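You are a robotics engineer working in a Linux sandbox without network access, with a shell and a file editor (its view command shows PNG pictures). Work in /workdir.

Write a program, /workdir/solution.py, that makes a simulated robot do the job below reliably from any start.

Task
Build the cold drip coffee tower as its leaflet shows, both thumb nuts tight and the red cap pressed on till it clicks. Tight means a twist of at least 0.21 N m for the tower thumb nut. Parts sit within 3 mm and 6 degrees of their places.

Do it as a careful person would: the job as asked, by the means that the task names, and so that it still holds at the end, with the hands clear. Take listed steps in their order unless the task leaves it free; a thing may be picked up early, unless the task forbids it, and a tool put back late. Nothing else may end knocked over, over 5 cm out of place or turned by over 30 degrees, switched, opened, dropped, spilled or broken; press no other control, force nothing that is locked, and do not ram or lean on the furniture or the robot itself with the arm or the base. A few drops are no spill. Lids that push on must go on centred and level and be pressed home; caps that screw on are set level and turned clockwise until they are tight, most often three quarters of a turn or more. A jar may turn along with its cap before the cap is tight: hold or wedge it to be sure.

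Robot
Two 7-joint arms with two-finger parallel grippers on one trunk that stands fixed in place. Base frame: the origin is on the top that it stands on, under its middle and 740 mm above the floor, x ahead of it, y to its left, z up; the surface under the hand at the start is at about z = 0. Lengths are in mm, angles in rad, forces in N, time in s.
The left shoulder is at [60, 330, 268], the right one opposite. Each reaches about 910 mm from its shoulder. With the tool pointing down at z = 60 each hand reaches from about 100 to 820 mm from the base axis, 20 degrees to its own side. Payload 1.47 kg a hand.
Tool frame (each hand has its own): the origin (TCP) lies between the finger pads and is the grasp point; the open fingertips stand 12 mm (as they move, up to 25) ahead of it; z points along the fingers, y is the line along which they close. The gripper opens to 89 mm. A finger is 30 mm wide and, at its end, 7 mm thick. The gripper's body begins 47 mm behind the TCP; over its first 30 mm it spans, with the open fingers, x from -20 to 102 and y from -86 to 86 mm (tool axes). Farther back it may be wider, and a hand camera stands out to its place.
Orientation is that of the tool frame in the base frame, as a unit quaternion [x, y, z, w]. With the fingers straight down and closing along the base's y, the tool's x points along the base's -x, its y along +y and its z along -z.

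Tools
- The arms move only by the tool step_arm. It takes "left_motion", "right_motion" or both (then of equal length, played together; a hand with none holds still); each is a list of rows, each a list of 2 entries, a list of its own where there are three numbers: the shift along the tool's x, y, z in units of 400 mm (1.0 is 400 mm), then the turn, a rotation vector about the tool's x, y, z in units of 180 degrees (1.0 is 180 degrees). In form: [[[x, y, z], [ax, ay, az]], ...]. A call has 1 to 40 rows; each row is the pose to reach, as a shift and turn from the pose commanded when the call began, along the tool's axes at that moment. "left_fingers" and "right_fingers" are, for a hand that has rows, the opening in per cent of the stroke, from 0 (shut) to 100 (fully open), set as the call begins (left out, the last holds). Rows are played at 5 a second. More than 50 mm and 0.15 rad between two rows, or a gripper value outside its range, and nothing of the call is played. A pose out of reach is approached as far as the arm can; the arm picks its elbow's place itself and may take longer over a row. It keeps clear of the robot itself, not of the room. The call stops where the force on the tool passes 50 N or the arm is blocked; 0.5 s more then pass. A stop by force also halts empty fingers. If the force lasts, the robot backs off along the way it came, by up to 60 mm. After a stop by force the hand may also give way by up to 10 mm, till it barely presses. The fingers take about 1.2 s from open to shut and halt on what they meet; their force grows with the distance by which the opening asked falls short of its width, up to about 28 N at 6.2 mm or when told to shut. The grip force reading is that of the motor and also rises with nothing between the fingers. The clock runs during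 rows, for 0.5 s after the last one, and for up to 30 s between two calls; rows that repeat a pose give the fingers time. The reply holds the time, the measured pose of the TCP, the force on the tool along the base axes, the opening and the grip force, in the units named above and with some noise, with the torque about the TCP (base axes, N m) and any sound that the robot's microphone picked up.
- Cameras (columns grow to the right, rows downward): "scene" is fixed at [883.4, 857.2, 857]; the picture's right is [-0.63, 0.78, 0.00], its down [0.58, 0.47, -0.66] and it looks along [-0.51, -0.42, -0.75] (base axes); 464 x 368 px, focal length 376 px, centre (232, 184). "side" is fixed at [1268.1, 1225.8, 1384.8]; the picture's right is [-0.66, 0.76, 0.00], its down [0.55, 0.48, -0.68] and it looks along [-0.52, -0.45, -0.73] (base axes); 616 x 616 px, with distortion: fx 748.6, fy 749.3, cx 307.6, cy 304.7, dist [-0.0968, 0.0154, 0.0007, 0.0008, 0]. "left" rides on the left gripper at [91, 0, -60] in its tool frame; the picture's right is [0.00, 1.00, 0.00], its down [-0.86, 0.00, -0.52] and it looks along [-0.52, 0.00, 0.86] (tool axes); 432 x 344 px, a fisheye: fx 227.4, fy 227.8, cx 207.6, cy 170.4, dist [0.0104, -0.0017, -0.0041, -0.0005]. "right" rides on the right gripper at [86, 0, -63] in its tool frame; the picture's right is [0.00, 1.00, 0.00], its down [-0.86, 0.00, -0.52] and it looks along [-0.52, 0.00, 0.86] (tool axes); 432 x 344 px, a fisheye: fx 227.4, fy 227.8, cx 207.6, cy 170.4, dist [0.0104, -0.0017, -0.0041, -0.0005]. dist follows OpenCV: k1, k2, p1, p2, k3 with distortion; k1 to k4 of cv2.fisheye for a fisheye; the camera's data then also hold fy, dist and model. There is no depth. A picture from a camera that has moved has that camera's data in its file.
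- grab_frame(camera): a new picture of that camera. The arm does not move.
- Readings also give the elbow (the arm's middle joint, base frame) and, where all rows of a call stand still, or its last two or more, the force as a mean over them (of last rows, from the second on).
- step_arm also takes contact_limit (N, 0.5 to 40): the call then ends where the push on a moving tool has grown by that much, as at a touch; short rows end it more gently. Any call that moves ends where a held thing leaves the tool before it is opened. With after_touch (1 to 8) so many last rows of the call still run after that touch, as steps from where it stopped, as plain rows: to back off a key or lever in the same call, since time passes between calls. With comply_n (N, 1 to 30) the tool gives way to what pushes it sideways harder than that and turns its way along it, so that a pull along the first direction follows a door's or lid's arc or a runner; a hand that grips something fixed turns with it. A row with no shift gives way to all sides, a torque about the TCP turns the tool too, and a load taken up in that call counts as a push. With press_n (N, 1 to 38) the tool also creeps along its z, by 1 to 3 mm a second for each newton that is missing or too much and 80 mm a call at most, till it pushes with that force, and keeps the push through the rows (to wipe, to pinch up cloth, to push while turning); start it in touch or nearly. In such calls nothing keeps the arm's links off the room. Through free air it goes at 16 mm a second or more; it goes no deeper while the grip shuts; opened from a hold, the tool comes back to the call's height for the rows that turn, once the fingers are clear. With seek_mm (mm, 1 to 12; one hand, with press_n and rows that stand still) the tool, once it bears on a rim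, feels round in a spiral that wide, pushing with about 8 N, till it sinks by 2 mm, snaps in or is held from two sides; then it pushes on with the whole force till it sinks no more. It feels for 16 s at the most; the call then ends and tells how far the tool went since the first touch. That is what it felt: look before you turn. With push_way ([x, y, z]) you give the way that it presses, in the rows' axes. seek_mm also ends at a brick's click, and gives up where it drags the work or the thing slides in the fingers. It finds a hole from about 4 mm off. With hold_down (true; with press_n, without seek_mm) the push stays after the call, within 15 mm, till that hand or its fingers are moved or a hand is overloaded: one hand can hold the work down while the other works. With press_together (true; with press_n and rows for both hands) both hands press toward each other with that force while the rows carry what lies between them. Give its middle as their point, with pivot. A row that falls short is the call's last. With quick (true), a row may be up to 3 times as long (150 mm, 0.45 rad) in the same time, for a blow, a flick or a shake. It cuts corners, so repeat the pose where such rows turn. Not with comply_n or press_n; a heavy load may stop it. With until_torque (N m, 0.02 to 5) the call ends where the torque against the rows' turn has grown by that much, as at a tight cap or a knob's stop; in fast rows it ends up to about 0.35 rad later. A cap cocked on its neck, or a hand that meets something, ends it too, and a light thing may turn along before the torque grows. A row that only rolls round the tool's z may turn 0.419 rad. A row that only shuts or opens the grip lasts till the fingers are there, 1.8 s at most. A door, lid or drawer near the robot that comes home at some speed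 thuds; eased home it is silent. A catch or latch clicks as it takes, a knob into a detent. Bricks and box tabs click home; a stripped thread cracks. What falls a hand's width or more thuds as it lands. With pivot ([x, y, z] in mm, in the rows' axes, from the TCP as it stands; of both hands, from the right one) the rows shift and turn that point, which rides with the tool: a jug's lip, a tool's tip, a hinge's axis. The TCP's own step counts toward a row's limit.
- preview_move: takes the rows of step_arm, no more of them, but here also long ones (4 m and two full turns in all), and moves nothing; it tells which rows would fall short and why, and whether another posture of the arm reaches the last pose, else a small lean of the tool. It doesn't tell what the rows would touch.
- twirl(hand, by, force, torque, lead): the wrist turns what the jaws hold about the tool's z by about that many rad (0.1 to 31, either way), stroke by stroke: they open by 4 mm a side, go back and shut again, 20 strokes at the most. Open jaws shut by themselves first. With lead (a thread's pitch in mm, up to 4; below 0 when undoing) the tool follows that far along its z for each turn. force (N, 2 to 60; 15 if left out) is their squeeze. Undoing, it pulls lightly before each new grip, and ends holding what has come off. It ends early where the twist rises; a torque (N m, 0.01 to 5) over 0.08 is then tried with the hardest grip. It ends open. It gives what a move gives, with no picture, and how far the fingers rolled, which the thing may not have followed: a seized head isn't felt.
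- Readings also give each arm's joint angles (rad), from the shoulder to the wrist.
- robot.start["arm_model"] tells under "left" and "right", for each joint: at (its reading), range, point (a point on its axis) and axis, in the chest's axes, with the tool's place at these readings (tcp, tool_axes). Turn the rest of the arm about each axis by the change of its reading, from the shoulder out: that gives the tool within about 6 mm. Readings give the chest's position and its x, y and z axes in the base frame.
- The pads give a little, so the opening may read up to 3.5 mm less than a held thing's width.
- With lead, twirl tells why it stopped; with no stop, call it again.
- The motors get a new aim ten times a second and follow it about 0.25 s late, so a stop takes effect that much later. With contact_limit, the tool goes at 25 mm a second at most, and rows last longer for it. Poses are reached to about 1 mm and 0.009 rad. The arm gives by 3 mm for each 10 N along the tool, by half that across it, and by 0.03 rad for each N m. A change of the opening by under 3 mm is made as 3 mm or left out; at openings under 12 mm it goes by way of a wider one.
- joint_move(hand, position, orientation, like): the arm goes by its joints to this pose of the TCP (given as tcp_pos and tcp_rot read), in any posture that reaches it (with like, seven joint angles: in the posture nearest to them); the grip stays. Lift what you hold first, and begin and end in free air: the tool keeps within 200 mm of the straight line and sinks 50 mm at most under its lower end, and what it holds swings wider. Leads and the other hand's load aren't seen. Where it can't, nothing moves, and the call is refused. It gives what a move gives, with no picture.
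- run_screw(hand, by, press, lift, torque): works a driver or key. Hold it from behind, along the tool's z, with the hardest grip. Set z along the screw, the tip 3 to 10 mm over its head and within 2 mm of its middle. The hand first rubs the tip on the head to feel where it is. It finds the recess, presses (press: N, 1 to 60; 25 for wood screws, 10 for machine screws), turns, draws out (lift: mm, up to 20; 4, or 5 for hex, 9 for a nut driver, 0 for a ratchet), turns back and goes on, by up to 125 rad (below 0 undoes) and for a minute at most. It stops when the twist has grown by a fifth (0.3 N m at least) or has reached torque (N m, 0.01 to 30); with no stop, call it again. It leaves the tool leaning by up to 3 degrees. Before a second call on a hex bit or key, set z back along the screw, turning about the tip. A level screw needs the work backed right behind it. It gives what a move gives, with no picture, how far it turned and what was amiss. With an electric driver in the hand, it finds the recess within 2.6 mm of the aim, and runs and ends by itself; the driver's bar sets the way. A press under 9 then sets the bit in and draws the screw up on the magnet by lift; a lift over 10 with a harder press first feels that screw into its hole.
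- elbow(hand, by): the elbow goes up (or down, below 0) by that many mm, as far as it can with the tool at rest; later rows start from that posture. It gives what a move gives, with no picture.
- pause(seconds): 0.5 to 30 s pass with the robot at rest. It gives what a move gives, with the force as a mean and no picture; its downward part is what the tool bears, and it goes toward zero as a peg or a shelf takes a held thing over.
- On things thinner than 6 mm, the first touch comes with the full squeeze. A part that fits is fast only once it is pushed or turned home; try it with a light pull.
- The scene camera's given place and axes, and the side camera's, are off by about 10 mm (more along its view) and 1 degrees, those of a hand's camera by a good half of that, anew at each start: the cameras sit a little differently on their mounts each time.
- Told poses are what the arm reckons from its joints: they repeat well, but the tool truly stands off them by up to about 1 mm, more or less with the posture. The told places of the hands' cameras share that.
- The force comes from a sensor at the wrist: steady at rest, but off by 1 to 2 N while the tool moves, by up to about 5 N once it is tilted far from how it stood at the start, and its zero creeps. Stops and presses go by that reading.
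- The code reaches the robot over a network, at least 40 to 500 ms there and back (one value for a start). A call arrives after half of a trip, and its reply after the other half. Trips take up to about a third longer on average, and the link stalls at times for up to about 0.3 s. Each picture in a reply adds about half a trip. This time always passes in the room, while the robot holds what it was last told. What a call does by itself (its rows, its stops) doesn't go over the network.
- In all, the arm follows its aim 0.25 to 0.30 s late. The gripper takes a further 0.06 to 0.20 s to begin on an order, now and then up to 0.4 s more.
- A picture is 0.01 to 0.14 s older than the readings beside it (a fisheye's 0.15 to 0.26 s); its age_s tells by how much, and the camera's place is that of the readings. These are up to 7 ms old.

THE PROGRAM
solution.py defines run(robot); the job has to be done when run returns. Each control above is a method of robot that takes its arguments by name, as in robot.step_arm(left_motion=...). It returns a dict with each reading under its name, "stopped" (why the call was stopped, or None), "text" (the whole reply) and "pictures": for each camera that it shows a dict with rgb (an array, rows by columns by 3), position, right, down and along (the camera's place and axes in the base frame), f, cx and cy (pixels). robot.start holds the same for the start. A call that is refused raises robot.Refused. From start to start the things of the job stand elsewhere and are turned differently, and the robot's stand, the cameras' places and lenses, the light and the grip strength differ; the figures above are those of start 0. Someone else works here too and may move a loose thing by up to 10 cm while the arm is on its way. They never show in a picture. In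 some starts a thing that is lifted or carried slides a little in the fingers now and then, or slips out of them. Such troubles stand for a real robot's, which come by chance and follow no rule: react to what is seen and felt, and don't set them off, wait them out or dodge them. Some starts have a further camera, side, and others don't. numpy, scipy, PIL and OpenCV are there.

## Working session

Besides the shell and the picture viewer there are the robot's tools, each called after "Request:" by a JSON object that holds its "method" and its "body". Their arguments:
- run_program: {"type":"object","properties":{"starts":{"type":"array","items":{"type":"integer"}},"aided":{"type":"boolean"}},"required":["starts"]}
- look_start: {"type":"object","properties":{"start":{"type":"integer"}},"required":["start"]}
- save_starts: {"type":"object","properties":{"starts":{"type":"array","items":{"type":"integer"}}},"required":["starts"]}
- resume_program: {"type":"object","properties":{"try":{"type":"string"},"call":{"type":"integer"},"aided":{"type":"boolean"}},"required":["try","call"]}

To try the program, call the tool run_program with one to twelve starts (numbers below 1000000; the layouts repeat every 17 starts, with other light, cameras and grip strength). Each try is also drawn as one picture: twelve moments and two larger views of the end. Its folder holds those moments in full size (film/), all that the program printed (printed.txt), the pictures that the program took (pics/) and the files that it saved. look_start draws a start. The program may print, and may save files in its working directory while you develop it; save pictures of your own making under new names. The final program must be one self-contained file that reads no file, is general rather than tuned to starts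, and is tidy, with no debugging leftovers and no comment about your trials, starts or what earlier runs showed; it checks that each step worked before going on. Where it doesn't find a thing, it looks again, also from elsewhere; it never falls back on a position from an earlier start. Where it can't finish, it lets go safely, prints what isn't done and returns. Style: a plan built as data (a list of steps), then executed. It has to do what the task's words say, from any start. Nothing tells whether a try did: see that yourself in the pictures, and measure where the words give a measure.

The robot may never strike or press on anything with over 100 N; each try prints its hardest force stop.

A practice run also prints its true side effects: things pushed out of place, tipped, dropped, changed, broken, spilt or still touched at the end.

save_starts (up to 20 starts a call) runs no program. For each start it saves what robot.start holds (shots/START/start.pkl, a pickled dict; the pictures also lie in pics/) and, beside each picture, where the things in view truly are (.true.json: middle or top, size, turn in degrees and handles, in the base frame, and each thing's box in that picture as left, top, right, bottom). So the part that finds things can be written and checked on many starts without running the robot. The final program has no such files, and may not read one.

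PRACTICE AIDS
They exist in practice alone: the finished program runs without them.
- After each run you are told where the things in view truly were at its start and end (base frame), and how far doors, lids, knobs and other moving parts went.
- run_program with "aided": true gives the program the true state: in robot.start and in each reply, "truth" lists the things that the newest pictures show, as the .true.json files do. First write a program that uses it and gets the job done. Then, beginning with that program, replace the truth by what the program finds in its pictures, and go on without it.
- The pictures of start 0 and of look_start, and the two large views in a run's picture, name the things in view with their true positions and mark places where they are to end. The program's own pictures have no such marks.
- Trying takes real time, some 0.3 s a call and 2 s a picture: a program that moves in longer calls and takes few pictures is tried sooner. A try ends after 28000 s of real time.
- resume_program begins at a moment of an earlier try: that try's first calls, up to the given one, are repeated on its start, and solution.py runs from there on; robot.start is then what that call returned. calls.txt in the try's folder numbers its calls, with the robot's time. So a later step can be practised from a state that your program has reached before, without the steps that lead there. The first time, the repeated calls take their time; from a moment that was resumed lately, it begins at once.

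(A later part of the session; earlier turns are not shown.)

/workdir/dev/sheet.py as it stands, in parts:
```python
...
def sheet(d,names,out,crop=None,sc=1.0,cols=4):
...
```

View /workdir/runs/068_start374/film.png

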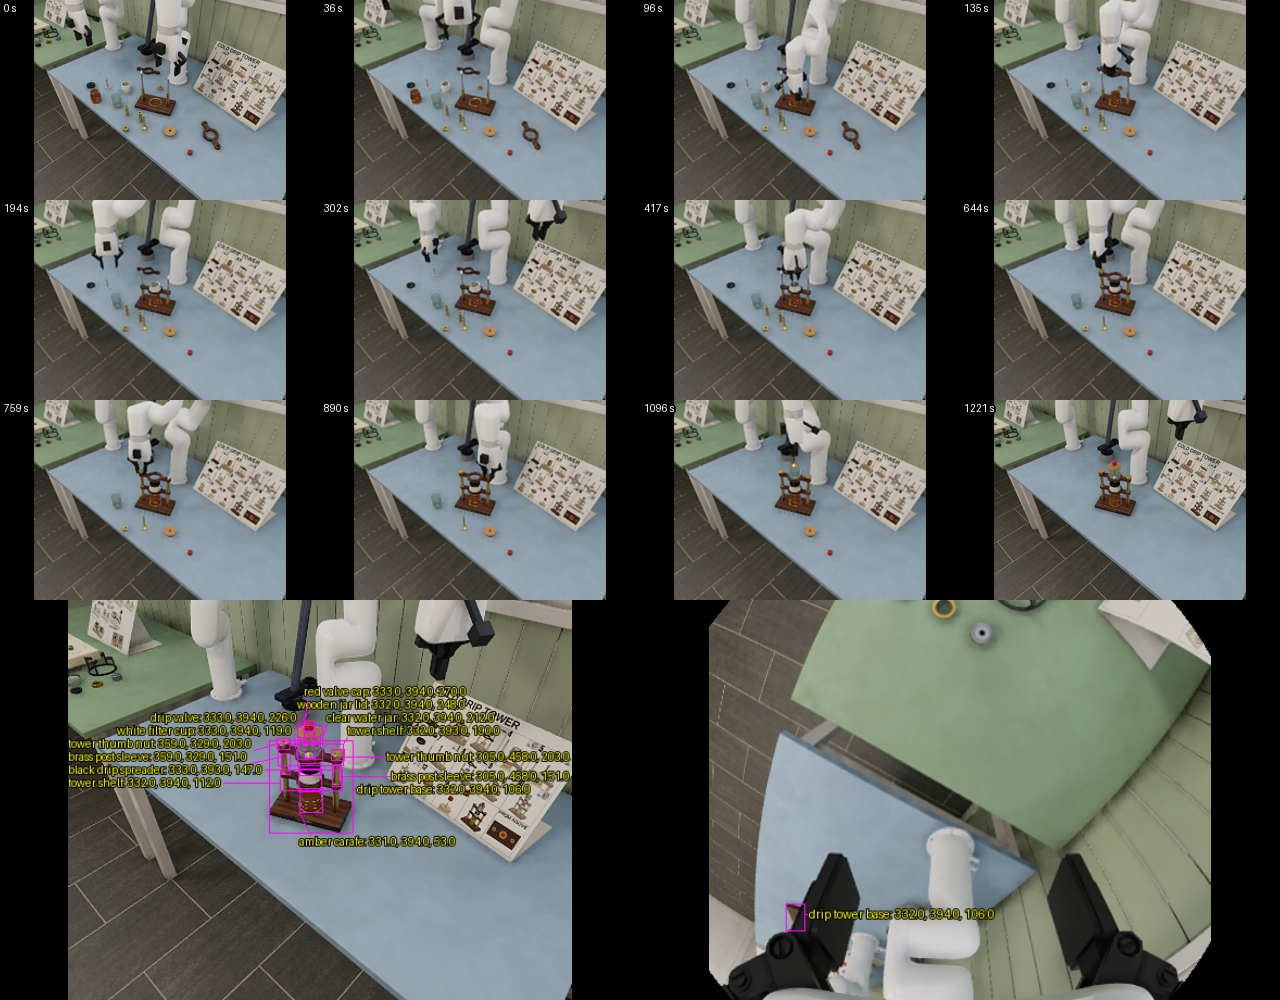

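Request:
{"method": "run_program", "body": {"starts": [375,376,377,378,379,380,381,382,383,384,385,386]}}

```text
start 375: the program ran to its end; ended at 1082 s after 533 calls; force stops 0; side effects: none; picture: runs/069_start375/film.png
truly, at the start (base frame, mm): drip tower base middle [350.0, 310.0, 106.0], turned -87.0 degrees; amber carafe middle [235.0, 379.0, 33.0], turned 177.0 degrees; tower shelf middle [289.0, 96.0, 6.0], turned 78.0 degrees; white filter cup middle [464.0, -3.0, 27.0], turned -77.0 degrees; stemmed sieve middle [375.0, -57.0, 32.0], turned 177.0 degrees; black drip spreader middle [505.0, 241.0, 8.0], turned -123.0 degrees; brass post sleeve middle [492.0, 568.0, 33.0], turned 162.0 degrees; brass post sleeve middle [385.0, 84.0, 33.0], turned 103.0 degrees; tower shelf middle [240.0, 563.0, 6.0], turned -75.0 degrees; clear water jar middle [427.0, 491.0, 34.0], turned -112.0 degrees; drip valve middle [463.0, 405.0, 44.0], turned -148.0 degrees; wooden jar lid middle [425.0, 724.0, 8.0], turned -95.0 degrees; tower thumb nut middle [163.0, 276.0, 8.0], turned -110.0 degrees; tower thumb nut middle [530.0, 425.0, 8.0], turned -178.0 degrees; red valve cap middle [395.0, 624.0, 8.0], turned 122.0 degrees; cold drip tower leaflet middle [-54.0, 624.0, 133.0], turned 81.0 degrees
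truly, at the end (base frame, mm): drip tower base middle [350.0, 310.0, 106.0], turned -87.0 degrees; amber carafe middle [351.0, 310.0, 53.0], turned 164.0 degrees; tower shelf middle [350.0, 310.0, 112.0], turned -88.0 degrees; white filter cup middle [351.0, 310.0, 119.0], turned -44.0 degrees; stemmed sieve middle [350.0, 310.0, 128.0], turned -136.0 degrees; black drip spreader middle [350.0, 310.0, 147.0], turned -90.0 degrees; brass post sleeve middle [346.0, 380.0, 151.0], turned 145.0 degrees; brass post sleeve middle [353.0, 241.0, 151.0], turned 122.0 degrees; tower shelf middle [350.0, 310.0, 190.0], turned -88.0 degrees; clear water jar middle [350.0, 310.0, 212.0], turned -139.0 degrees; drip valve middle [351.0, 310.0, 226.0], turned -160.0 degrees; wooden jar lid middle [350.0, 310.0, 248.0], turned -153.0 degrees; tower thumb nut middle [353.0, 240.0, 203.0], turned 178.0 degrees; tower thumb nut middle [347.0, 380.0, 203.0], turned 104.0 degrees; red valve cap middle [351.0, 310.0, 270.0], turned 50.0 degrees
The tower is built.

start 376: the program ran to its end; ended at 1141 s after 585 calls; force stops 0; side effects: none; picture: runs/069_start376/film.png
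truly, at the start (base frame, mm): drip tower base middle [303.0, 314.0, 106.0], turned 91.0 degrees; amber carafe middle [469.0, 355.0, 33.0], turned 87.0 degrees; tower shelf middle [509.0, 42.0, 6.0], turned 87.0 degrees; white filter cup middle [471.0, 233.0, 27.0], turned -121.0 degrees; stemmed sieve middle [169.0, 302.0, 32.0], turned 168.0 degrees; black drip spreader middle [386.0, -53.0, 8.0], turned -170.0 degrees; brass post sleeve middle [202.0, 219.0, 33.0], turned 166.0 degrees; brass post sleeve middle [206.0, 405.0, 33.0], turned -25.0 degrees; tower shelf middle [284.0, 567.0, 6.0], turned 175.0 degrees; clear water jar middle [435.0, 517.0, 34.0], turned 140.0 degrees; drip valve middle [536.0, 316.0, 44.0], turned 130.0 degrees; wooden jar lid middle [503.0, 779.0, 8.0], turned -63.0 degrees; tower thumb nut middle [413.0, 64.0, 8.0], turned -153.0 degrees; tower thumb nut middle [296.0, 706.0, 8.0], turned -56.0 degrees; red valve cap middle [373.0, 704.0, 8.0], turned -156.0 degrees; cold drip tower leaflet middle [36.0, 652.0, 133.0], turned 100.0 degrees
truly, at the end (base frame, mm): drip tower base middle [302.0, 314.0, 106.0], turned 90.0 degrees; amber carafe middle [301.0, 314.0, 53.0], turned 102.0 degrees; tower shelf middle [302.0, 314.0, 190.0], turned 90.0 degrees; white filter cup middle [302.0, 314.0, 119.0], turned -136.0 degrees; stemmed sieve middle [302.0, 314.0, 128.0], turned -162.0 degrees; black drip spreader middle [302.0, 314.0, 147.0], turned -139.0 degrees; brass post sleeve middle [302.0, 385.0, 151.0], turned -142.0 degrees; brass post sleeve middle [303.0, 244.0, 151.0], turned -55.0 degrees; tower shelf middle [302.0, 314.0, 112.0], turned 90.0 degrees; clear water jar middle [302.0, 314.0, 212.0], turned 96.0 degrees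; drip valve middle [302.0, 315.0, 226.0], turned -170.0 degrees; wooden jar lid middle [303.0, 314.0, 248.0], turned -78.0 degrees; tower thumb nut middle [302.0, 244.0, 203.0], turned -114.0 degrees; tower thumb nut middle [302.0, 384.0, 203.0], turned -137.0 degrees; red valve cap middle [302.0, 315.0, 270.0], turned -171.0 degrees; cold drip tower leaflet middle [36.0, 652.0, 133.0], turned 100.0 degrees
The tower is built.

start 377: the program ran to its end; ended at 1385 s after 810 calls; force stops 0; side effects: none; picture: runs/069_start377/film.png
truly, at the start (base frame, mm): drip tower base middle [274.0, 326.0, 106.0], turned -75.0 degrees; amber carafe middle [255.0, 32.0, 33.0], turned -116.0 degrees; tower shelf middle [128.0, 131.0, 6.0], turned -178.0 degrees; white filter cup middle [101.0, -48.0, 27.0], turned -142.0 degrees; stemmed sieve middle [190.0, -66.0, 32.0], turned -8.0 degrees; black drip spreader middle [407.0, -37.0, 8.0], turned 167.0 degrees; brass post sleeve middle [338.0, -109.0, 33.0], turned 160.0 degrees; brass post sleeve middle [403.0, 138.0, 33.0], turned 127.0 degrees; tower shelf middle [512.0, 213.0, 6.0], turned 60.0 degrees; clear water jar middle [705.0, 365.0, 34.0], turned -87.0 degrees; drip valve middle [771.0, 407.0, 44.0], turned 118.0 degrees; wooden jar lid middle [669.0, 574.0, 8.0], turned -128.0 degrees; tower thumb nut middle [432.0, 50.0, 8.0], turned -110.0 degrees; tower thumb nut middle [472.0, 424.0, 8.0], turned 31.0 degrees; red valve cap middle [583.0, 137.0, 8.0], turned -73.0 degrees; cold drip tower leaflet middle [421.0, 658.0, 133.0], turned 44.0 degrees
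truly, at the end (base frame, mm): drip tower base middle [274.0, 327.0, 106.0], turned -75.0 degrees; amber carafe middle [274.0, 327.0, 53.0], turned -56.0 degrees; tower shelf middle [274.0, 327.0, 112.0], turned -75.0 degrees; white filter cup middle [274.0, 327.0, 119.0], turned -37.0 degrees; stemmed sieve middle [274.0, 327.0, 128.0], turned 128.0 degrees; black drip spreader middle [274.0, 327.0, 147.0], turned -117.0 degrees; brass post sleeve middle [256.0, 395.0, 151.0], turned -112.0 degrees; brass post sleeve middle [292.0, 259.0, 151.0], turned 172.0 degrees; tower shelf middle [274.0, 327.0, 190.0], turned 105.0 degrees; clear water jar middle [274.0, 326.0, 212.0], turned -70.0 degrees; drip valve middle [274.0, 326.0, 226.0], turned -107.0 degrees; wooden jar lid middle [274.0, 327.0, 248.0], turned -128.0 degrees; tower thumb nut middle [256.0, 394.0, 203.0], turned -27.0 degrees; tower thumb nut middle [292.0, 259.0, 203.0], turned -3.0 degrees; red valve cap middle [274.0, 326.0, 270.0], turned -29.0 degrees; cold drip tower leaflet middle [421.0, 658.0, 133.0], turned 44.0 degrees
set the sieve: the sieve slipped out of the fingers
set the sieve: the sieve slipped out of the fingers
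The tower is built.

start 378: the program ran to its end; ended at 1193 s after 622 calls; force stops 0; side effects: none; picture: runs/069_start378/film.png
truly, at the start (base frame, mm): drip tower base middle [263.0, 292.0, 106.0], turned -156.0 degrees; amber carafe middle [213.0, 444.0, 33.0], turned -164.0 degrees; tower shelf middle [123.0, 122.0, 6.0], turned -173.0 degrees; white filter cup middle [284.0, 37.0, 27.0], turned -81.0 degrees; stemmed sieve middle [450.0, 364.0, 32.0], turned -34.0 degrees; black drip spreader middle [411.0, 60.0, 8.0], turned -88.0 degrees; brass post sleeve middle [494.0, 526.0, 33.0], turned 75.0 degrees; brass post sleeve middle [481.0, 634.0, 33.0], turned -55.0 degrees; tower shelf middle [328.0, 595.0, 6.0], turned -5.0 degrees; clear water jar middle [486.0, 211.0, 34.0], turned -164.0 degrees; drip valve middle [261.0, 714.0, 44.0], turned 40.0 degrees; wooden jar lid middle [521.0, 753.0, 8.0], turned -156.0 degrees; tower thumb nut middle [332.0, 152.0, 8.0], turned 179.0 degrees; tower thumb nut middle [517.0, 466.0, 8.0], turned 147.0 degrees; red valve cap middle [265.0, 520.0, 8.0], turned 141.0 degrees; cold drip tower leaflet middle [58.0, 730.0, 133.0], turned 95.0 degrees
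truly, at the end (base frame, mm): drip tower base middle [263.0, 292.0, 106.0], turned -156.0 degrees; amber carafe middle [263.0, 291.0, 53.0], turned 175.0 degrees; tower shelf middle [263.0, 292.0, 112.0], turned -156.0 degrees; white filter cup middle [263.0, 292.0, 119.0], turned -72.0 degrees; stemmed sieve middle [262.0, 292.0, 128.0], turned -84.0 degrees; black drip spreader middle [263.0, 292.0, 147.0], turned -64.0 degrees; brass post sleeve middle [199.0, 264.0, 151.0], turned 1.0 degrees; brass post sleeve middle [327.0, 321.0, 151.0], turned -122.0 degrees; tower shelf middle [263.0, 292.0, 190.0], turned -156.0 degrees; clear water jar middle [263.0, 293.0, 212.0], turned -170.0 degrees; drip valve middle [263.0, 292.0, 226.0], turned -41.0 degrees; wooden jar lid middle [262.0, 292.0, 248.0], turned 125.0 degrees; tower thumb nut middle [199.0, 263.0, 203.0], turned -178.0 degrees; tower thumb nut middle [326.0, 321.0, 203.0], turned 102.0 degrees; red valve cap middle [263.0, 292.0, 270.0], turned 60.0 degrees; cold drip tower leaflet middle [58.0, 730.0, 133.0], turned 95.0 degrees
set the shelf: there is no free path for the left arm
The tower is built.

start 379: the program ran to its end; ended at 1134 s after 548 calls; force stops 0; side effects: none; picture: runs/069_start379/film.png
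truly, at the start (base frame, mm): drip tower base middle [313.0, 115.0, 106.0], turned -175.0 degrees; amber carafe middle [364.0, 0.0, 33.0], turned 177.0 degrees; tower shelf middle [216.0, -191.0, 6.0], turned -93.0 degrees; white filter cup middle [138.0, -47.0, 27.0], turned 96.0 degrees; stemmed sieve middle [330.0, -94.0, 32.0], turned 165.0 degrees; black drip spreader middle [333.0, -226.0, 8.0], turned 170.0 degrees; brass post sleeve middle [303.0, 316.0, 33.0], turned 77.0 degrees; brass post sleeve middle [304.0, -9.0, 33.0], turned 171.0 degrees; tower shelf middle [246.0, 461.0, 6.0], turned -103.0 degrees; clear water jar middle [147.0, 48.0, 34.0], turned 56.0 degrees; drip valve middle [191.0, 588.0, 44.0], turned -4.0 degrees; wooden jar lid middle [150.0, 234.0, 8.0], turned -110.0 degrees; tower thumb nut middle [312.0, -295.0, 8.0], turned -1.0 degrees; tower thumb nut middle [54.0, 181.0, 8.0], turned 123.0 degrees; red valve cap middle [375.0, 438.0, 8.0], turned 144.0 degrees
truly, at the end (base frame, mm): drip tower base middle [313.0, 116.0, 106.0], turned -175.0 degrees; amber carafe middle [314.0, 115.0, 53.0], turned 137.0 degrees; tower shelf middle [314.0, 116.0, 112.0], turned -176.0 degrees; white filter cup middle [314.0, 116.0, 119.0], turned 131.0 degrees; stemmed sieve middle [314.0, 115.0, 128.0], turned -176.0 degrees; black drip spreader middle [313.0, 115.0, 147.0], turned -141.0 degrees; brass post sleeve middle [383.0, 122.0, 151.0], turned 52.0 degrees; brass post sleeve middle [244.0, 110.0, 151.0], turned -169.0 degrees; tower shelf middle [314.0, 116.0, 190.0], turned -175.0 degrees; clear water jar middle [314.0, 116.0, 212.0], turned 94.0 degrees; drip valve middle [314.0, 115.0, 226.0], turned -104.0 degrees; wooden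 jar lid middle [314.0, 115.0, 248.0], turned 14.0 degrees; tower thumb nut middle [383.0, 121.0, 203.0], turned 21.0 degrees; tower thumb nut middle [243.0, 110.0, 203.0], turned 166.0 degrees; red valve cap middle [314.0, 115.0, 270.0], turned 89.0 degrees
The tower is built.

start 380: the program ran to its end; ended at 1298 s after 611 calls; force stops 0; side effects: none; picture: runs/069_start380/film.png
truly, at the start (base frame, mm): drip tower base middle [267.0, 394.0, 106.0], turned -9.0 degrees; amber carafe middle [379.0, 143.0, 33.0], turned 176.0 degrees; tower shelf middle [88.0, 187.0, 6.0], turned 147.0 degrees; white filter cup middle [521.0, 60.0, 27.0], turned 17.0 degrees; stemmed sieve middle [417.0, 272.0, 32.0], turned 159.0 degrees; black drip spreader middle [279.0, 180.0, 8.0], turned -4.0 degrees; brass post sleeve middle [341.0, 258.0, 33.0], turned 20.0 degrees; brass post sleeve middle [454.0, 568.0, 33.0], turned -66.0 degrees; tower shelf middle [311.0, 564.0, 6.0], turned -154.0 degrees; clear water jar middle [287.0, 707.0, 34.0], turned -104.0 degrees; drip valve middle [396.0, 752.0, 44.0], turned -170.0 degrees; wooden jar lid middle [473.0, 698.0, 8.0], turned -81.0 degrees; tower thumb nut middle [387.0, 69.0, 8.0], turned 102.0 degrees; tower thumb nut middle [439.0, 393.0, 8.0], turned -140.0 degrees; red valve cap middle [522.0, 420.0, 8.0], turned -32.0 degrees
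truly, at the end (base frame, mm): drip tower base middle [267.0, 394.0, 106.0], turned -9.0 degrees; amber carafe middle [267.0, 394.0, 53.0], turned -133.0 degrees; tower shelf middle [267.0, 394.0, 190.0], turned -9.0 degrees; white filter cup middle [267.0, 395.0, 119.0], turned 158.0 degrees; stemmed sieve middle [267.0, 395.0, 128.0], turned -165.0 degrees; black drip spreader middle [268.0, 394.0, 147.0], turned 62.0 degrees; brass post sleeve middle [336.0, 383.0, 151.0], turned 39.0 degrees; brass post sleeve middle [198.0, 405.0, 151.0], turned 92.0 degrees; tower shelf middle [267.0, 394.0, 112.0], turned -10.0 degrees; clear water jar middle [267.0, 395.0, 212.0], turned -114.0 degrees; drip valve middle [267.0, 395.0, 226.0], turned -164.0 degrees; wooden jar lid middle [267.0, 394.0, 248.0], turned -74.0 degrees; tower thumb nut middle [198.0, 405.0, 203.0], turned 176.0 degrees; tower thumb nut middle [336.0, 384.0, 203.0], turned -124.0 degrees; red valve cap middle [267.0, 395.0, 270.0], turned 4.0 degrees
The tower is built.

start 381: the program ran to its end; ended at 991 s after 553 calls; force stops 0; side effects: none; picture: runs/069_start381/film.png
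truly, at the start (base frame, mm): drip tower base middle [532.0, 228.0, 106.0], turned 123.0 degrees; amber carafe middle [174.0, 261.0, 33.0], turned -62.0 degrees; tower shelf middle [-17.0, 169.0, 6.0], turned 36.0 degrees; white filter cup middle [272.0, -91.0, 27.0], turned 53.0 degrees; stemmed sieve middle [299.0, 17.0, 32.0], turned 105.0 degrees; black drip spreader middle [133.0, 158.0, 8.0], turned -49.0 degrees; brass post sleeve middle [199.0, 27.0, 33.0], turned 10.0 degrees; brass post sleeve middle [635.0, 315.0, 33.0], turned -99.0 degrees; tower shelf middle [557.0, 484.0, 6.0], turned -137.0 degrees; clear water jar middle [357.0, 350.0, 34.0], turned 0.0 degrees; drip valve middle [444.0, 382.0, 44.0], turned -104.0 degrees; wooden jar lid middle [461.0, 108.0, 8.0], turned -41.0 degrees; tower thumb nut middle [311.0, 127.0, 8.0], turned 46.0 degrees; tower thumb nut middle [221.0, 82.0, 8.0], turned -8.0 degrees; red valve cap middle [693.0, 390.0, 8.0], turned -23.0 degrees; cold drip tower leaflet middle [326.0, 602.0, 133.0], turned 53.0 degrees
truly, at the end (base frame, mm): drip tower base middle [532.0, 228.0, 106.0], turned 123.0 degrees; amber carafe middle [531.0, 228.0, 53.0], turned -118.0 degrees; tower shelf middle [532.0, 228.0, 190.0], turned 123.0 degrees; white filter cup middle [532.0, 227.0, 119.0], turned 101.0 degrees; stemmed sieve middle [532.0, 227.0, 128.0], turned 153.0 degrees; black drip spreader middle [532.0, 227.0, 147.0], turned -45.0 degrees; brass post sleeve middle [493.0, 286.0, 151.0], turned 71.0 degrees; brass post sleeve middle [571.0, 169.0, 151.0], turned -112.0 degrees; tower shelf middle [532.0, 228.0, 112.0], turned -57.0 degrees; clear water jar middle [532.0, 228.0, 212.0], turned -12.0 degrees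; drip valve middle [532.0, 227.0, 226.0], turned -145.0 degrees; wooden jar lid middle [532.0, 228.0, 248.0], turned -12.0 degrees; tower thumb nut middle [570.0, 169.0, 203.0], turned 59.0 degrees; tower thumb nut middle [493.0, 286.0, 203.0], turned 33.0 degrees; red valve cap middle [532.0, 227.0, 270.0], turned -35.0 degrees; cold drip tower leaflet middle [326.0, 602.0, 133.0], turned 53.0 degrees
The tower is built.

start 382: the program ran to its end; ended at 1206 s after 625 calls; force stops 0; side effects: none; picture: runs/069_start382/film.png
truly, at the start (base frame, mm): drip tower base middle [285.0, 299.0, 106.0], turned 43.0 degrees; amber carafe middle [149.0, 140.0, 33.0], turned -170.0 degrees; tower shelf middle [398.0, -65.0, 6.0], turned 18.0 degrees; white filter cup middle [397.0, 106.0, 27.0], turned -143.0 degrees; stemmed sieve middle [468.0, 313.0, 32.0], turned 139.0 degrees; black drip spreader middle [545.0, 120.0, 8.0], turned -37.0 degrees; brass post sleeve middle [262.0, 93.0, 33.0], turned 178.0 degrees; brass post sleeve middle [467.0, 461.0, 33.0], turned 32.0 degrees; tower shelf middle [339.0, 512.0, 6.0], turned -33.0 degrees; clear water jar middle [527.0, 599.0, 34.0], turned 63.0 degrees; drip valve middle [405.0, 786.0, 44.0], turned 29.0 degrees; wooden jar lid middle [541.0, 447.0, 8.0], turned -125.0 degrees; tower thumb nut middle [213.0, 479.0, 8.0], turned -22.0 degrees; tower thumb nut middle [332.0, 714.0, 8.0], turned -101.0 degrees; red valve cap middle [466.0, 397.0, 8.0], turned 78.0 degrees; cold drip tower leaflet middle [43.0, 670.0, 133.0], turned 96.0 degrees
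truly, at the end (base frame, mm): drip tower base middle [285.0, 300.0, 106.0], turned 43.0 degrees; amber carafe middle [286.0, 299.0, 53.0], turned -141.0 degrees; tower shelf middle [285.0, 299.0, 190.0], turned 43.0 degrees; white filter cup middle [287.0, 298.0, 119.0], turned -159.0 degrees; stemmed sieve middle [286.0, 299.0, 128.0], turned 92.0 degrees; black drip spreader middle [287.0, 299.0, 147.0], turned -57.0 degrees; brass post sleeve middle [234.0, 251.0, 151.0], turned 167.0 degrees; brass post sleeve middle [336.0, 347.0, 151.0], turned 5.0 degrees; tower shelf middle [286.0, 299.0, 112.0], turned -137.0 degrees; clear water jar middle [286.0, 299.0, 212.0], turned -13.0 degrees; drip valve middle [286.0, 299.0, 226.0], turned 93.0 degrees; wooden jar lid middle [285.0, 299.0, 248.0], turned -166.0 degrees; tower thumb nut middle [234.0, 252.0, 203.0], turned -31.0 degrees; tower thumb nut middle [336.0, 347.0, 203.0], turned -154.0 degrees; red valve cap middle [286.0, 299.0, 270.0], turned 16.0 degrees; cold drip tower leaflet middle [43.0, 670.0, 133.0], turned 96.0 degrees
set the valve: the valve slipped out of the fingers
The tower is built.

start 383: the program ran to its end; ended at 1068 s after 590 calls; force stops 0; side effects: none; picture: runs/069_start383/film.png
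truly, at the start (base frame, mm): drip tower base middle [274.0, 402.0, 106.0], turned -171.0 degrees; amber carafe middle [510.0, 292.0, 33.0], turned -43.0 degrees; tower shelf middle [222.0, 43.0, 6.0], turned -77.0 degrees; white filter cup middle [505.0, -33.0, 27.0], turned 33.0 degrees; stemmed sieve middle [337.0, 133.0, 32.0], turned 110.0 degrees; black drip spreader middle [392.0, -32.0, 8.0], turned -70.0 degrees; brass post sleeve middle [191.0, 211.0, 33.0], turned -148.0 degrees; brass post sleeve middle [520.0, 522.0, 33.0], turned 127.0 degrees; tower shelf middle [244.0, 705.0, 6.0], turned -134.0 degrees; clear water jar middle [405.0, 701.0, 34.0], turned -61.0 degrees; drip valve middle [468.0, 549.0, 44.0], turned 1.0 degrees; wooden jar lid middle [496.0, 430.0, 8.0], turned 145.0 degrees; tower thumb nut middle [297.0, 263.0, 8.0], turned 85.0 degrees; tower thumb nut middle [315.0, 543.0, 8.0], turned 152.0 degrees; red valve cap middle [488.0, 687.0, 8.0], turned -100.0 degrees
truly, at the end (base frame, mm): drip tower base middle [274.0, 402.0, 106.0], turned -171.0 degrees; amber carafe middle [274.0, 403.0, 53.0], turned 69.0 degrees; tower shelf middle [274.0, 402.0, 190.0], turned -171.0 degrees; white filter cup middle [274.0, 402.0, 119.0], turned 117.0 degrees; stemmed sieve middle [273.0, 401.0, 128.0], turned 179.0 degrees; black drip spreader middle [275.0, 402.0, 147.0], turned 15.0 degrees; brass post sleeve middle [205.0, 390.0, 151.0], turned -88.0 degrees; brass post sleeve middle [343.0, 413.0, 151.0], turned 121.0 degrees; tower shelf middle [274.0, 402.0, 112.0], turned 9.0 degrees; clear water jar middle [274.0, 402.0, 212.0], turned -66.0 degrees; drip valve middle [274.0, 402.0, 226.0], turned 56.0 degrees; wooden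 jar lid middle [274.0, 402.0, 248.0], turned -145.0 degrees; tower thumb nut middle [205.0, 391.0, 203.0], turned 100.0 degrees; tower thumb nut middle [343.0, 413.0, 203.0], turned 125.0 degrees; red valve cap middle [274.0, 402.0, 270.0], turned -106.0 degrees
The tower is built.

start 384: the program ran to its end; ended at 898 s after 583 calls; force stops 0; side effects: none; picture: runs/069_start384/film.png
truly, at the start (base frame, mm): drip tower base middle [195.0, 2.0, 106.0], turned 174.0 degrees; amber carafe middle [319.0, -176.0, 33.0], turned -22.0 degrees; tower shelf middle [-49.0, -188.0, 6.0], turned 44.0 degrees; white filter cup middle [357.0, -84.0, 27.0], turned 5.0 degrees; stemmed sieve middle [241.0, -383.0, 32.0], turned 81.0 degrees; black drip spreader middle [394.0, -309.0, 8.0], turned 79.0 degrees; brass post sleeve middle [371.0, 96.0, 33.0], turned -48.0 degrees; brass post sleeve middle [322.0, 339.0, 33.0], turned 74.0 degrees; tower shelf middle [168.0, 255.0, 6.0], turned 90.0 degrees; clear water jar middle [296.0, 180.0, 34.0], turned -146.0 degrees; drip valve middle [348.0, -2.0, 44.0], turned -144.0 degrees; wooden jar lid middle [213.0, 438.0, 8.0], turned -172.0 degrees; tower thumb nut middle [179.0, -101.0, 8.0], turned 164.0 degrees; tower thumb nut middle [422.0, 210.0, 8.0], turned 112.0 degrees; red valve cap middle [356.0, 423.0, 8.0], turned 171.0 degrees
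truly, at the end (base frame, mm): drip tower base middle [195.0, 2.0, 106.0], turned 174.0 degrees; amber carafe middle [196.0, 2.0, 53.0], turned 27.0 degrees; tower shelf middle [-49.0, -188.0, 6.0], turned 44.0 degrees; white filter cup middle [195.0, 3.0, 119.0], turned 29.0 degrees; stemmed sieve middle [195.0, 3.0, 128.0], turned -32.0 degrees; black drip spreader middle [195.0, 4.0, 148.0], turned 148.0 degrees; brass post sleeve middle [311.0, -33.0, 20.0], turned -99.0 degrees; brass post sleeve middle [322.0, 339.0, 33.0], turned 74.0 degrees; tower shelf middle [196.0, 2.0, 112.0], turned 173.0 degrees; clear water jar middle [296.0, 180.0, 34.0], turned -146.0 degrees; drip valve middle [352.0, -3.0, 44.0], turned -133.0 degrees; wooden jar lid middle [213.0, 438.0, 8.0], turned -172.0 degrees; tower thumb nut middle [179.0, -101.0, 8.0], turned 164.0 degrees; tower thumb nut middle [422.0, 210.0, 8.0], turned 112.0 degrees; red valve cap middle [356.0, 423.0, 8.0], turned 171.0 degrees
set the sieve: the sieve slipped out of the fingers
set the sleeve on one post: the sleeve slipped out of the fingers
set the sleeve on one post: no arm can stand the sleeve up
set the sleeve on one post: no arm can stand the sleeve up
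set the sleeve on one post: no arm can stand the sleeve up
set the sleeve on one post: the left hand did not get where it was sent (stopped in row 3 (left hand): the force on the tool changed by as much as was asked; the commanded pose now lies on the row's line, as far along as the tool got)
set the sleeve on one post: no arm can stand the sleeve up
set the sleeve on one post: no arm can stand the sleeve up
set the sleeve on one post: no arm can stand the sleeve up
set the sleeve on one post: the left hand did not get where it was sent (stopped in row 3 (left hand): the force on the tool changed by as much as was asked; the commanded pose now lies on the row's line, as far along as the tool got)
set the sleeve on one post: no arm can stand the sleeve up
Stopped: gave up after 10 tries.
Not done: set the sleeve on one post; set the sleeve on the other post; check the spreader; set the shelf; set the nut on one post; tighten the nut on one post; set the nut on the other post; tighten the nut on the other post; set the jar; set the valve; set the lid; set the cap; press the cap

start 385: the program ran to its end; ended at 1161 s after 626 calls; force stops 0; side effects: none; picture: runs/069_start385/film.png
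truly, at the start (base frame, mm): drip tower base middle [281.0, 324.0, 106.0], turned -133.0 degrees; amber carafe middle [388.0, 48.0, 33.0], turned 10.0 degrees; tower shelf middle [140.0, 140.0, 6.0], turned -121.0 degrees; white filter cup middle [234.0, 45.0, 27.0], turned -166.0 degrees; stemmed sieve middle [319.0, -58.0, 32.0], turned -29.0 degrees; black drip spreader middle [170.0, -127.0, 8.0], turned 60.0 degrees; brass post sleeve middle [418.0, 221.0, 33.0], turned 47.0 degrees; brass post sleeve middle [598.0, 167.0, 33.0], turned -44.0 degrees; tower shelf middle [556.0, 310.0, 6.0], turned -131.0 degrees; clear water jar middle [693.0, 409.0, 34.0], turned 86.0 degrees; drip valve middle [717.0, 327.0, 44.0], turned -105.0 degrees; wooden jar lid middle [579.0, 490.0, 8.0], turned 107.0 degrees; tower thumb nut middle [402.0, 275.0, 8.0], turned -114.0 degrees; tower thumb nut middle [517.0, 69.0, 8.0], turned 77.0 degrees; red valve cap middle [686.0, 279.0, 8.0], turned -99.0 degrees; cold drip tower leaflet middle [449.0, 656.0, 133.0], turned 42.0 degrees
truly, at the end (base frame, mm): drip tower base middle [281.0, 324.0, 106.0], turned -133.0 degrees; amber carafe middle [281.0, 324.0, 53.0], turned 40.0 degrees; tower shelf middle [281.0, 324.0, 112.0], turned -134.0 degrees; white filter cup middle [281.0, 324.0, 119.0], turned -89.0 degrees; stemmed sieve middle [281.0, 324.0, 128.0], turned 62.0 degrees; black drip spreader middle [281.0, 324.0, 147.0], turned 152.0 degrees; brass post sleeve middle [233.0, 273.0, 151.0], turned 70.0 degrees; brass post sleeve middle [328.0, 375.0, 151.0], turned -5.0 degrees; tower shelf middle [281.0, 324.0, 190.0], turned -134.0 degrees; clear water jar middle [281.0, 324.0, 212.0], turned 103.0 degrees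; drip valve middle [281.0, 324.0, 226.0], turned -88.0 degrees; wooden jar lid middle [280.0, 324.0, 248.0], turned 109.0 degrees; tower thumb nut middle [233.0, 273.0, 203.0], turned -104.0 degrees; tower thumb nut middle [328.0, 375.0, 203.0], turned 117.0 degrees; red valve cap middle [281.0, 324.0, 270.0], turned -81.0 degrees; cold drip tower leaflet middle [449.0, 656.0, 133.0], turned 42.0 degrees
set the carafe: the carafe is not where it was
The tower is built.

start 386: the program ran to its end; ended at 1215 s after 675 calls; force stops 0; side effects: none; picture: runs/069_start386/film.png
truly, at the start (base frame, mm): drip tower base middle [240.0, 285.0, 106.0], turned 84.0 degrees; amber carafe middle [229.0, -101.0, 33.0], turned 85.0 degrees; tower shelf middle [68.0, 153.0, 6.0], turned 88.0 degrees; white filter cup middle [172.0, -8.0, 27.0], turned -19.0 degrees; stemmed sieve middle [398.0, 4.0, 32.0], turned 164.0 degrees; black drip spreader middle [271.0, -188.0, 8.0], turned 96.0 degrees; brass post sleeve middle [214.0, 58.0, 33.0], turned 67.0 degrees; brass post sleeve middle [90.0, 462.0, 33.0], turned -138.0 degrees; tower shelf middle [181.0, 624.0, 6.0], turned -110.0 degrees; clear water jar middle [363.0, 282.0, 34.0], turned -82.0 degrees; drip valve middle [440.0, 389.0, 44.0], turned 152.0 degrees; wooden jar lid middle [215.0, 460.0, 8.0], turned -94.0 degrees; tower thumb nut middle [210.0, 118.0, 8.0], turned 165.0 degrees; tower thumb nut middle [397.0, 596.0, 8.0], turned 118.0 degrees; red valve cap middle [391.0, 454.0, 8.0], turned -97.0 degrees
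truly, at the end (base frame, mm): drip tower base middle [240.0, 285.0, 106.0], turned 84.0 degrees; amber carafe middle [241.0, 285.0, 53.0], turned 169.0 degrees; tower shelf middle [240.0, 285.0, 112.0], turned -96.0 degrees; white filter cup middle [241.0, 286.0, 119.0], turned -6.0 degrees; stemmed sieve middle [241.0, 285.0, 128.0], turned -157.0 degrees; black drip spreader middle [241.0, 285.0, 147.0], turned 150.0 degrees; brass post sleeve middle [234.0, 215.0, 151.0], turned 77.0 degrees; brass post sleeve middle [246.0, 354.0, 151.0], turned 168.0 degrees; tower shelf middle [240.0, 284.0, 190.0], turned -96.0 degrees; clear water jar middle [241.0, 285.0, 212.0], turned -93.0 degrees; drip valve middle [241.0, 284.0, 226.0], turned 132.0 degrees; wooden jar lid middle [240.0, 285.0, 248.0], turned -125.0 degrees; tower thumb nut middle [233.0, 215.0, 203.0], turned 140.0 degrees; tower thumb nut middle [247.0, 354.0, 203.0], turned 39.0 degrees; red valve cap middle [241.0, 284.0, 270.0], turned -133.0 degrees
set the shelf: the shelf slipped out of the fingers
The tower is built.
```

```bash
cd /workdir; ls runs/069_start384/pics | grep png | wc -l; ls runs/069_start384/pics | tail -4; ls runs/069_start384/film; cat dev/sheet.py; awk '{print $1,$2,$4}' runs/069_start384/calls.txt | sed -n '215,300p' | tr '\n' ';'
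```

```text
120
630_left.json
630_left.png
635_left.json
635_left.png
00_0s.png
01_38s.png
02_80s.png
03_117s.png
04_166s.png
05_229s.png
06_286s.png
07_397s.png
08_550s.png
09_681s.png
10_802s.png
11_898s.png
from PIL import Image, ImageDraw
def sheet(d,names,out,crop=None,sc=1.0,cols=4):
    ims=[]
    for n in names:
        im=Image.open(f'/workdir/runs/{d}/pics/{n}.png').convert('RGB')
        if crop: im=im.crop(crop)
        im=im.resize((int(im.width*sc),int(im.height*sc)),Image.LANCZOS); ImageDraw.Draw(im).text((3,3),n,fill=(255,255,0)); ims.append(im)
    w,h=ims[0].size; S=Image.new('RGB',(w*cols,h*((len(ims)+cols-1)//cols)))
    for i,im in enumerate(ims): S.paste(im,(i%cols*w,i//cols*h))
    S.save(out)
215 331.8 grab_frame;216 333.4 joint_move;217 334.5 joint_move;218 335.5 pause;219 335.6 grab_frame;220 338.6 joint_move;221 341.6 joint_move;222 342.7 pause;223 342.7 grab_frame;224 345.9 joint_move;225 346.9 pause;226 347.0 grab_frame;227 350.8 joint_move;228 352.4 joint_move;229 354.1 joint_move;230 355.8 joint_move;231 357.4 joint_move;232 359.0 joint_move;233 360.5 joint_move;234 363.7 step_arm;235 363.8 grab_frame;236 365.7 step_arm;237 365.8 grab_frame;238 368.7 step_arm;239 370.5 step_arm;240 370.6 grab_frame;241 371.9 step_arm;242 374.1 step_arm;243 375.0 joint_move;244 375.9 joint_move;245 376.8 joint_move;246 377.8 joint_move;247 378.7 joint_move;248 379.6 joint_move;249 380.5 joint_move;250 381.5 joint_move;251 382.4 joint_move;252 383.3 joint_move;253 384.2 joint_move;254 385.1 joint_move;255 386.1 joint_move;256 390.3 step_arm;257 391.3 pause;258 391.4 grab_frame;259 395.3 step_arm;260 396.9 step_arm;261 398.5 step_arm;262 399.9 step_arm;263 401.0 joint_move;264 402.4 joint_move;265 403.6 joint_move;266 406.8 step_arm;267 406.9 grab_frame;268 409.9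 joint_move;269 412.9 joint_move;270 413.9 pause;271 414.0 grab_frame;272 416.9 joint_move;273 418.0 pause;274 418.0 grab_frame;275 419.6 joint_move;276 420.7 joint_move;277 421.8 pause;278 422.0 grab_frame;279 423.5 joint_move;280 425.0 joint_move;281 426.4 joint_move;282 427.9 joint_move;283 428.9 pause;284 429.0 grab_frame;285 430.9 joint_move;286 432.8 joint_move;287 433.8 pause;288 433.9 grab_frame;289 437.4 joint_move;290 440.2 step_arm;291 440.3 grab_frame;292 442.4 step_arm;293 442.5 grab_frame;294 444.5 step_arm;295 446.7 step_arm;296 446.7 grab_frame;297 448.2 step_arm;298 453.3 step_arm;299 458.0 step_arm;300 459.0 pause;
```

View /workdir/runs/069_start384/film.png

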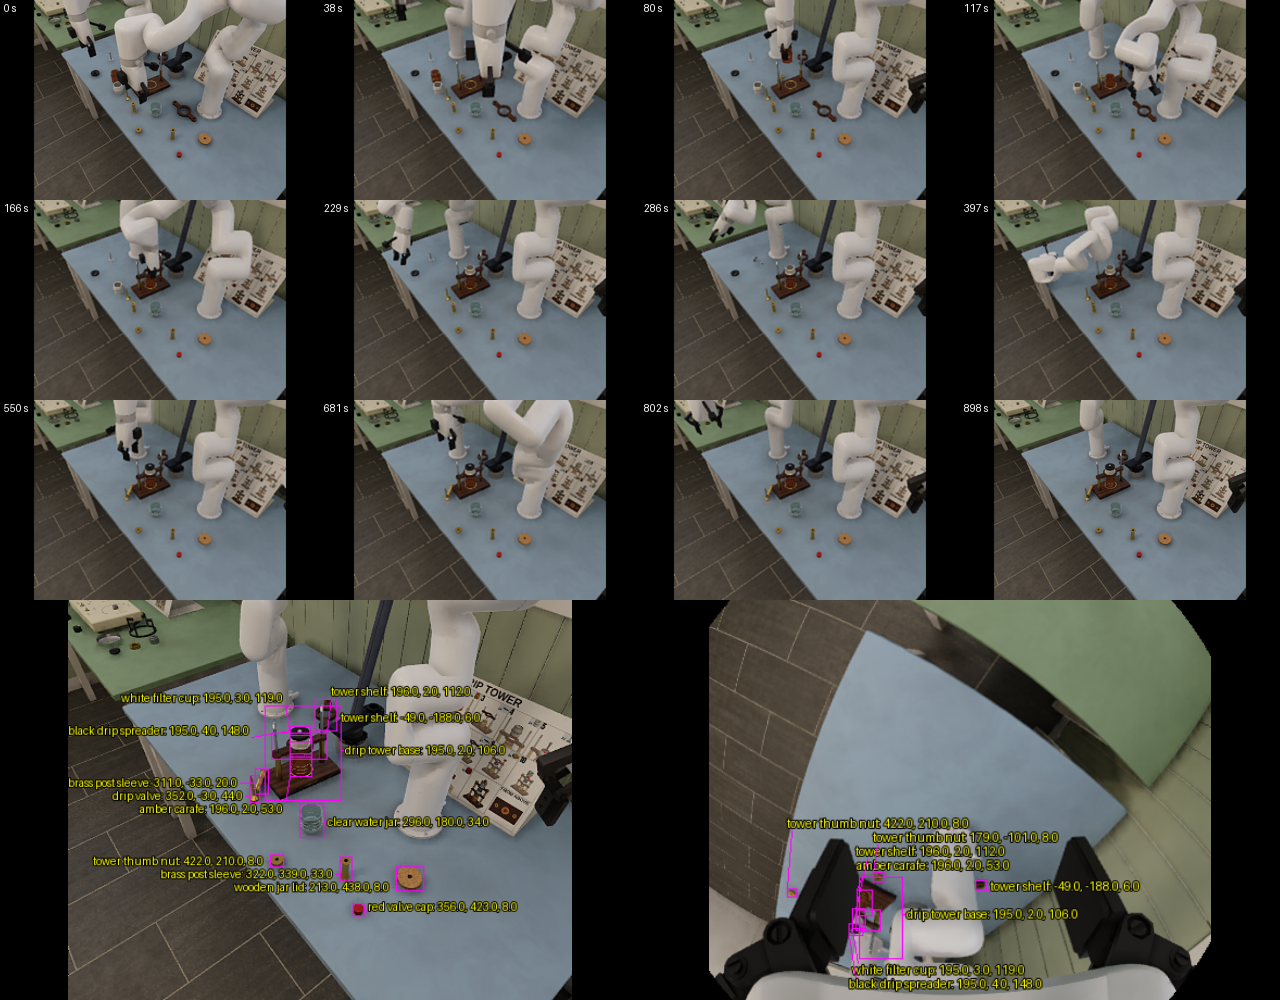

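```bash
cd /workdir; ls runs/069_start384/pics | grep png | tr '\n' ' ' | sed 's/.png//g' | cut -c700-; cd dev; python - <<'EOF'
from sheet import sheet
import os
n=sorted(f[:-4] for f in os.listdir('/workdir/runs/069_start384/pics') if f.endswith('png'))
sheet('069_start384',n[-12:],'/workdir/v/s384.png',sc=0.9,cols=4)
EOF
sed -n 1,177p src/20_shapes.py | grep -n "sleeve\|\"base\"\|SIDE_TILTS\|def \|valve"
```

```text
6_right 388_left 390_left 393_left 404_right 407_right 410_right 418_left 424_left 432_left 435_left 438_left 444_left 449_left 457_right 460_right 463_right 472_left 478_left 483_left 485_left 492_left 495_left 499_left 503_left 507_left 516_left 520_left 523_left 528_left 533_left 541_left 544_left 548_left 553_left 559_left 567_right 570_right 573_right 582_left 588_left 593_left 595_left 608_left 611_left 614_left 622_right 630_left 635_left 
17:    def __add__(self, other):
20:    def moved(self, dx, dz=0.0):
30:def lathe(*steps):
50:def slab(x0, x1, half, z0, z1, ends=True):
59:def post(x):
63:def shelf_arm(side):
68:def banded(radius, *heights):
74:    "base": slab(-100, 100, 55.1, 0.3, 17.8) + lathe((18.2, 24.2, 34, 34, 30.3)) + post(-POST) + post(POST),
83:    "sleeve": lathe((0.6, 2.5, 10.9, 10.9, 4.7), (2.5, 63.3, 7.8, 7.8, 4.7), (63.3, 65.9, 10.9, 10.9, 4.7)),
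87:    "valve": lathe((0.4, 6.2, 13.9, 13.9, 0), (6.2, 18, 13.9, 3.8, 0), (18, 80, 3.8, 3.8, 0), (80, 87.8, 2.1, 2.1, 0)),
94:BOLD_PARTS = ["base", "shelf", "shelf", "carafe", "cup", "spreader", "lid"]
95:FINE_PARTS = ["jar", "sieve", "sleeve", "sleeve", "valve", "nut", "nut", "cap"]
104:def hand_shape(opening):
116:def blocked(shape, points, eye):
136:def edge_points(shape, eye, spacing):
140:    def add(points, along, sort):
144:    def circle(radius):
148:    def stretch(a, b):
```

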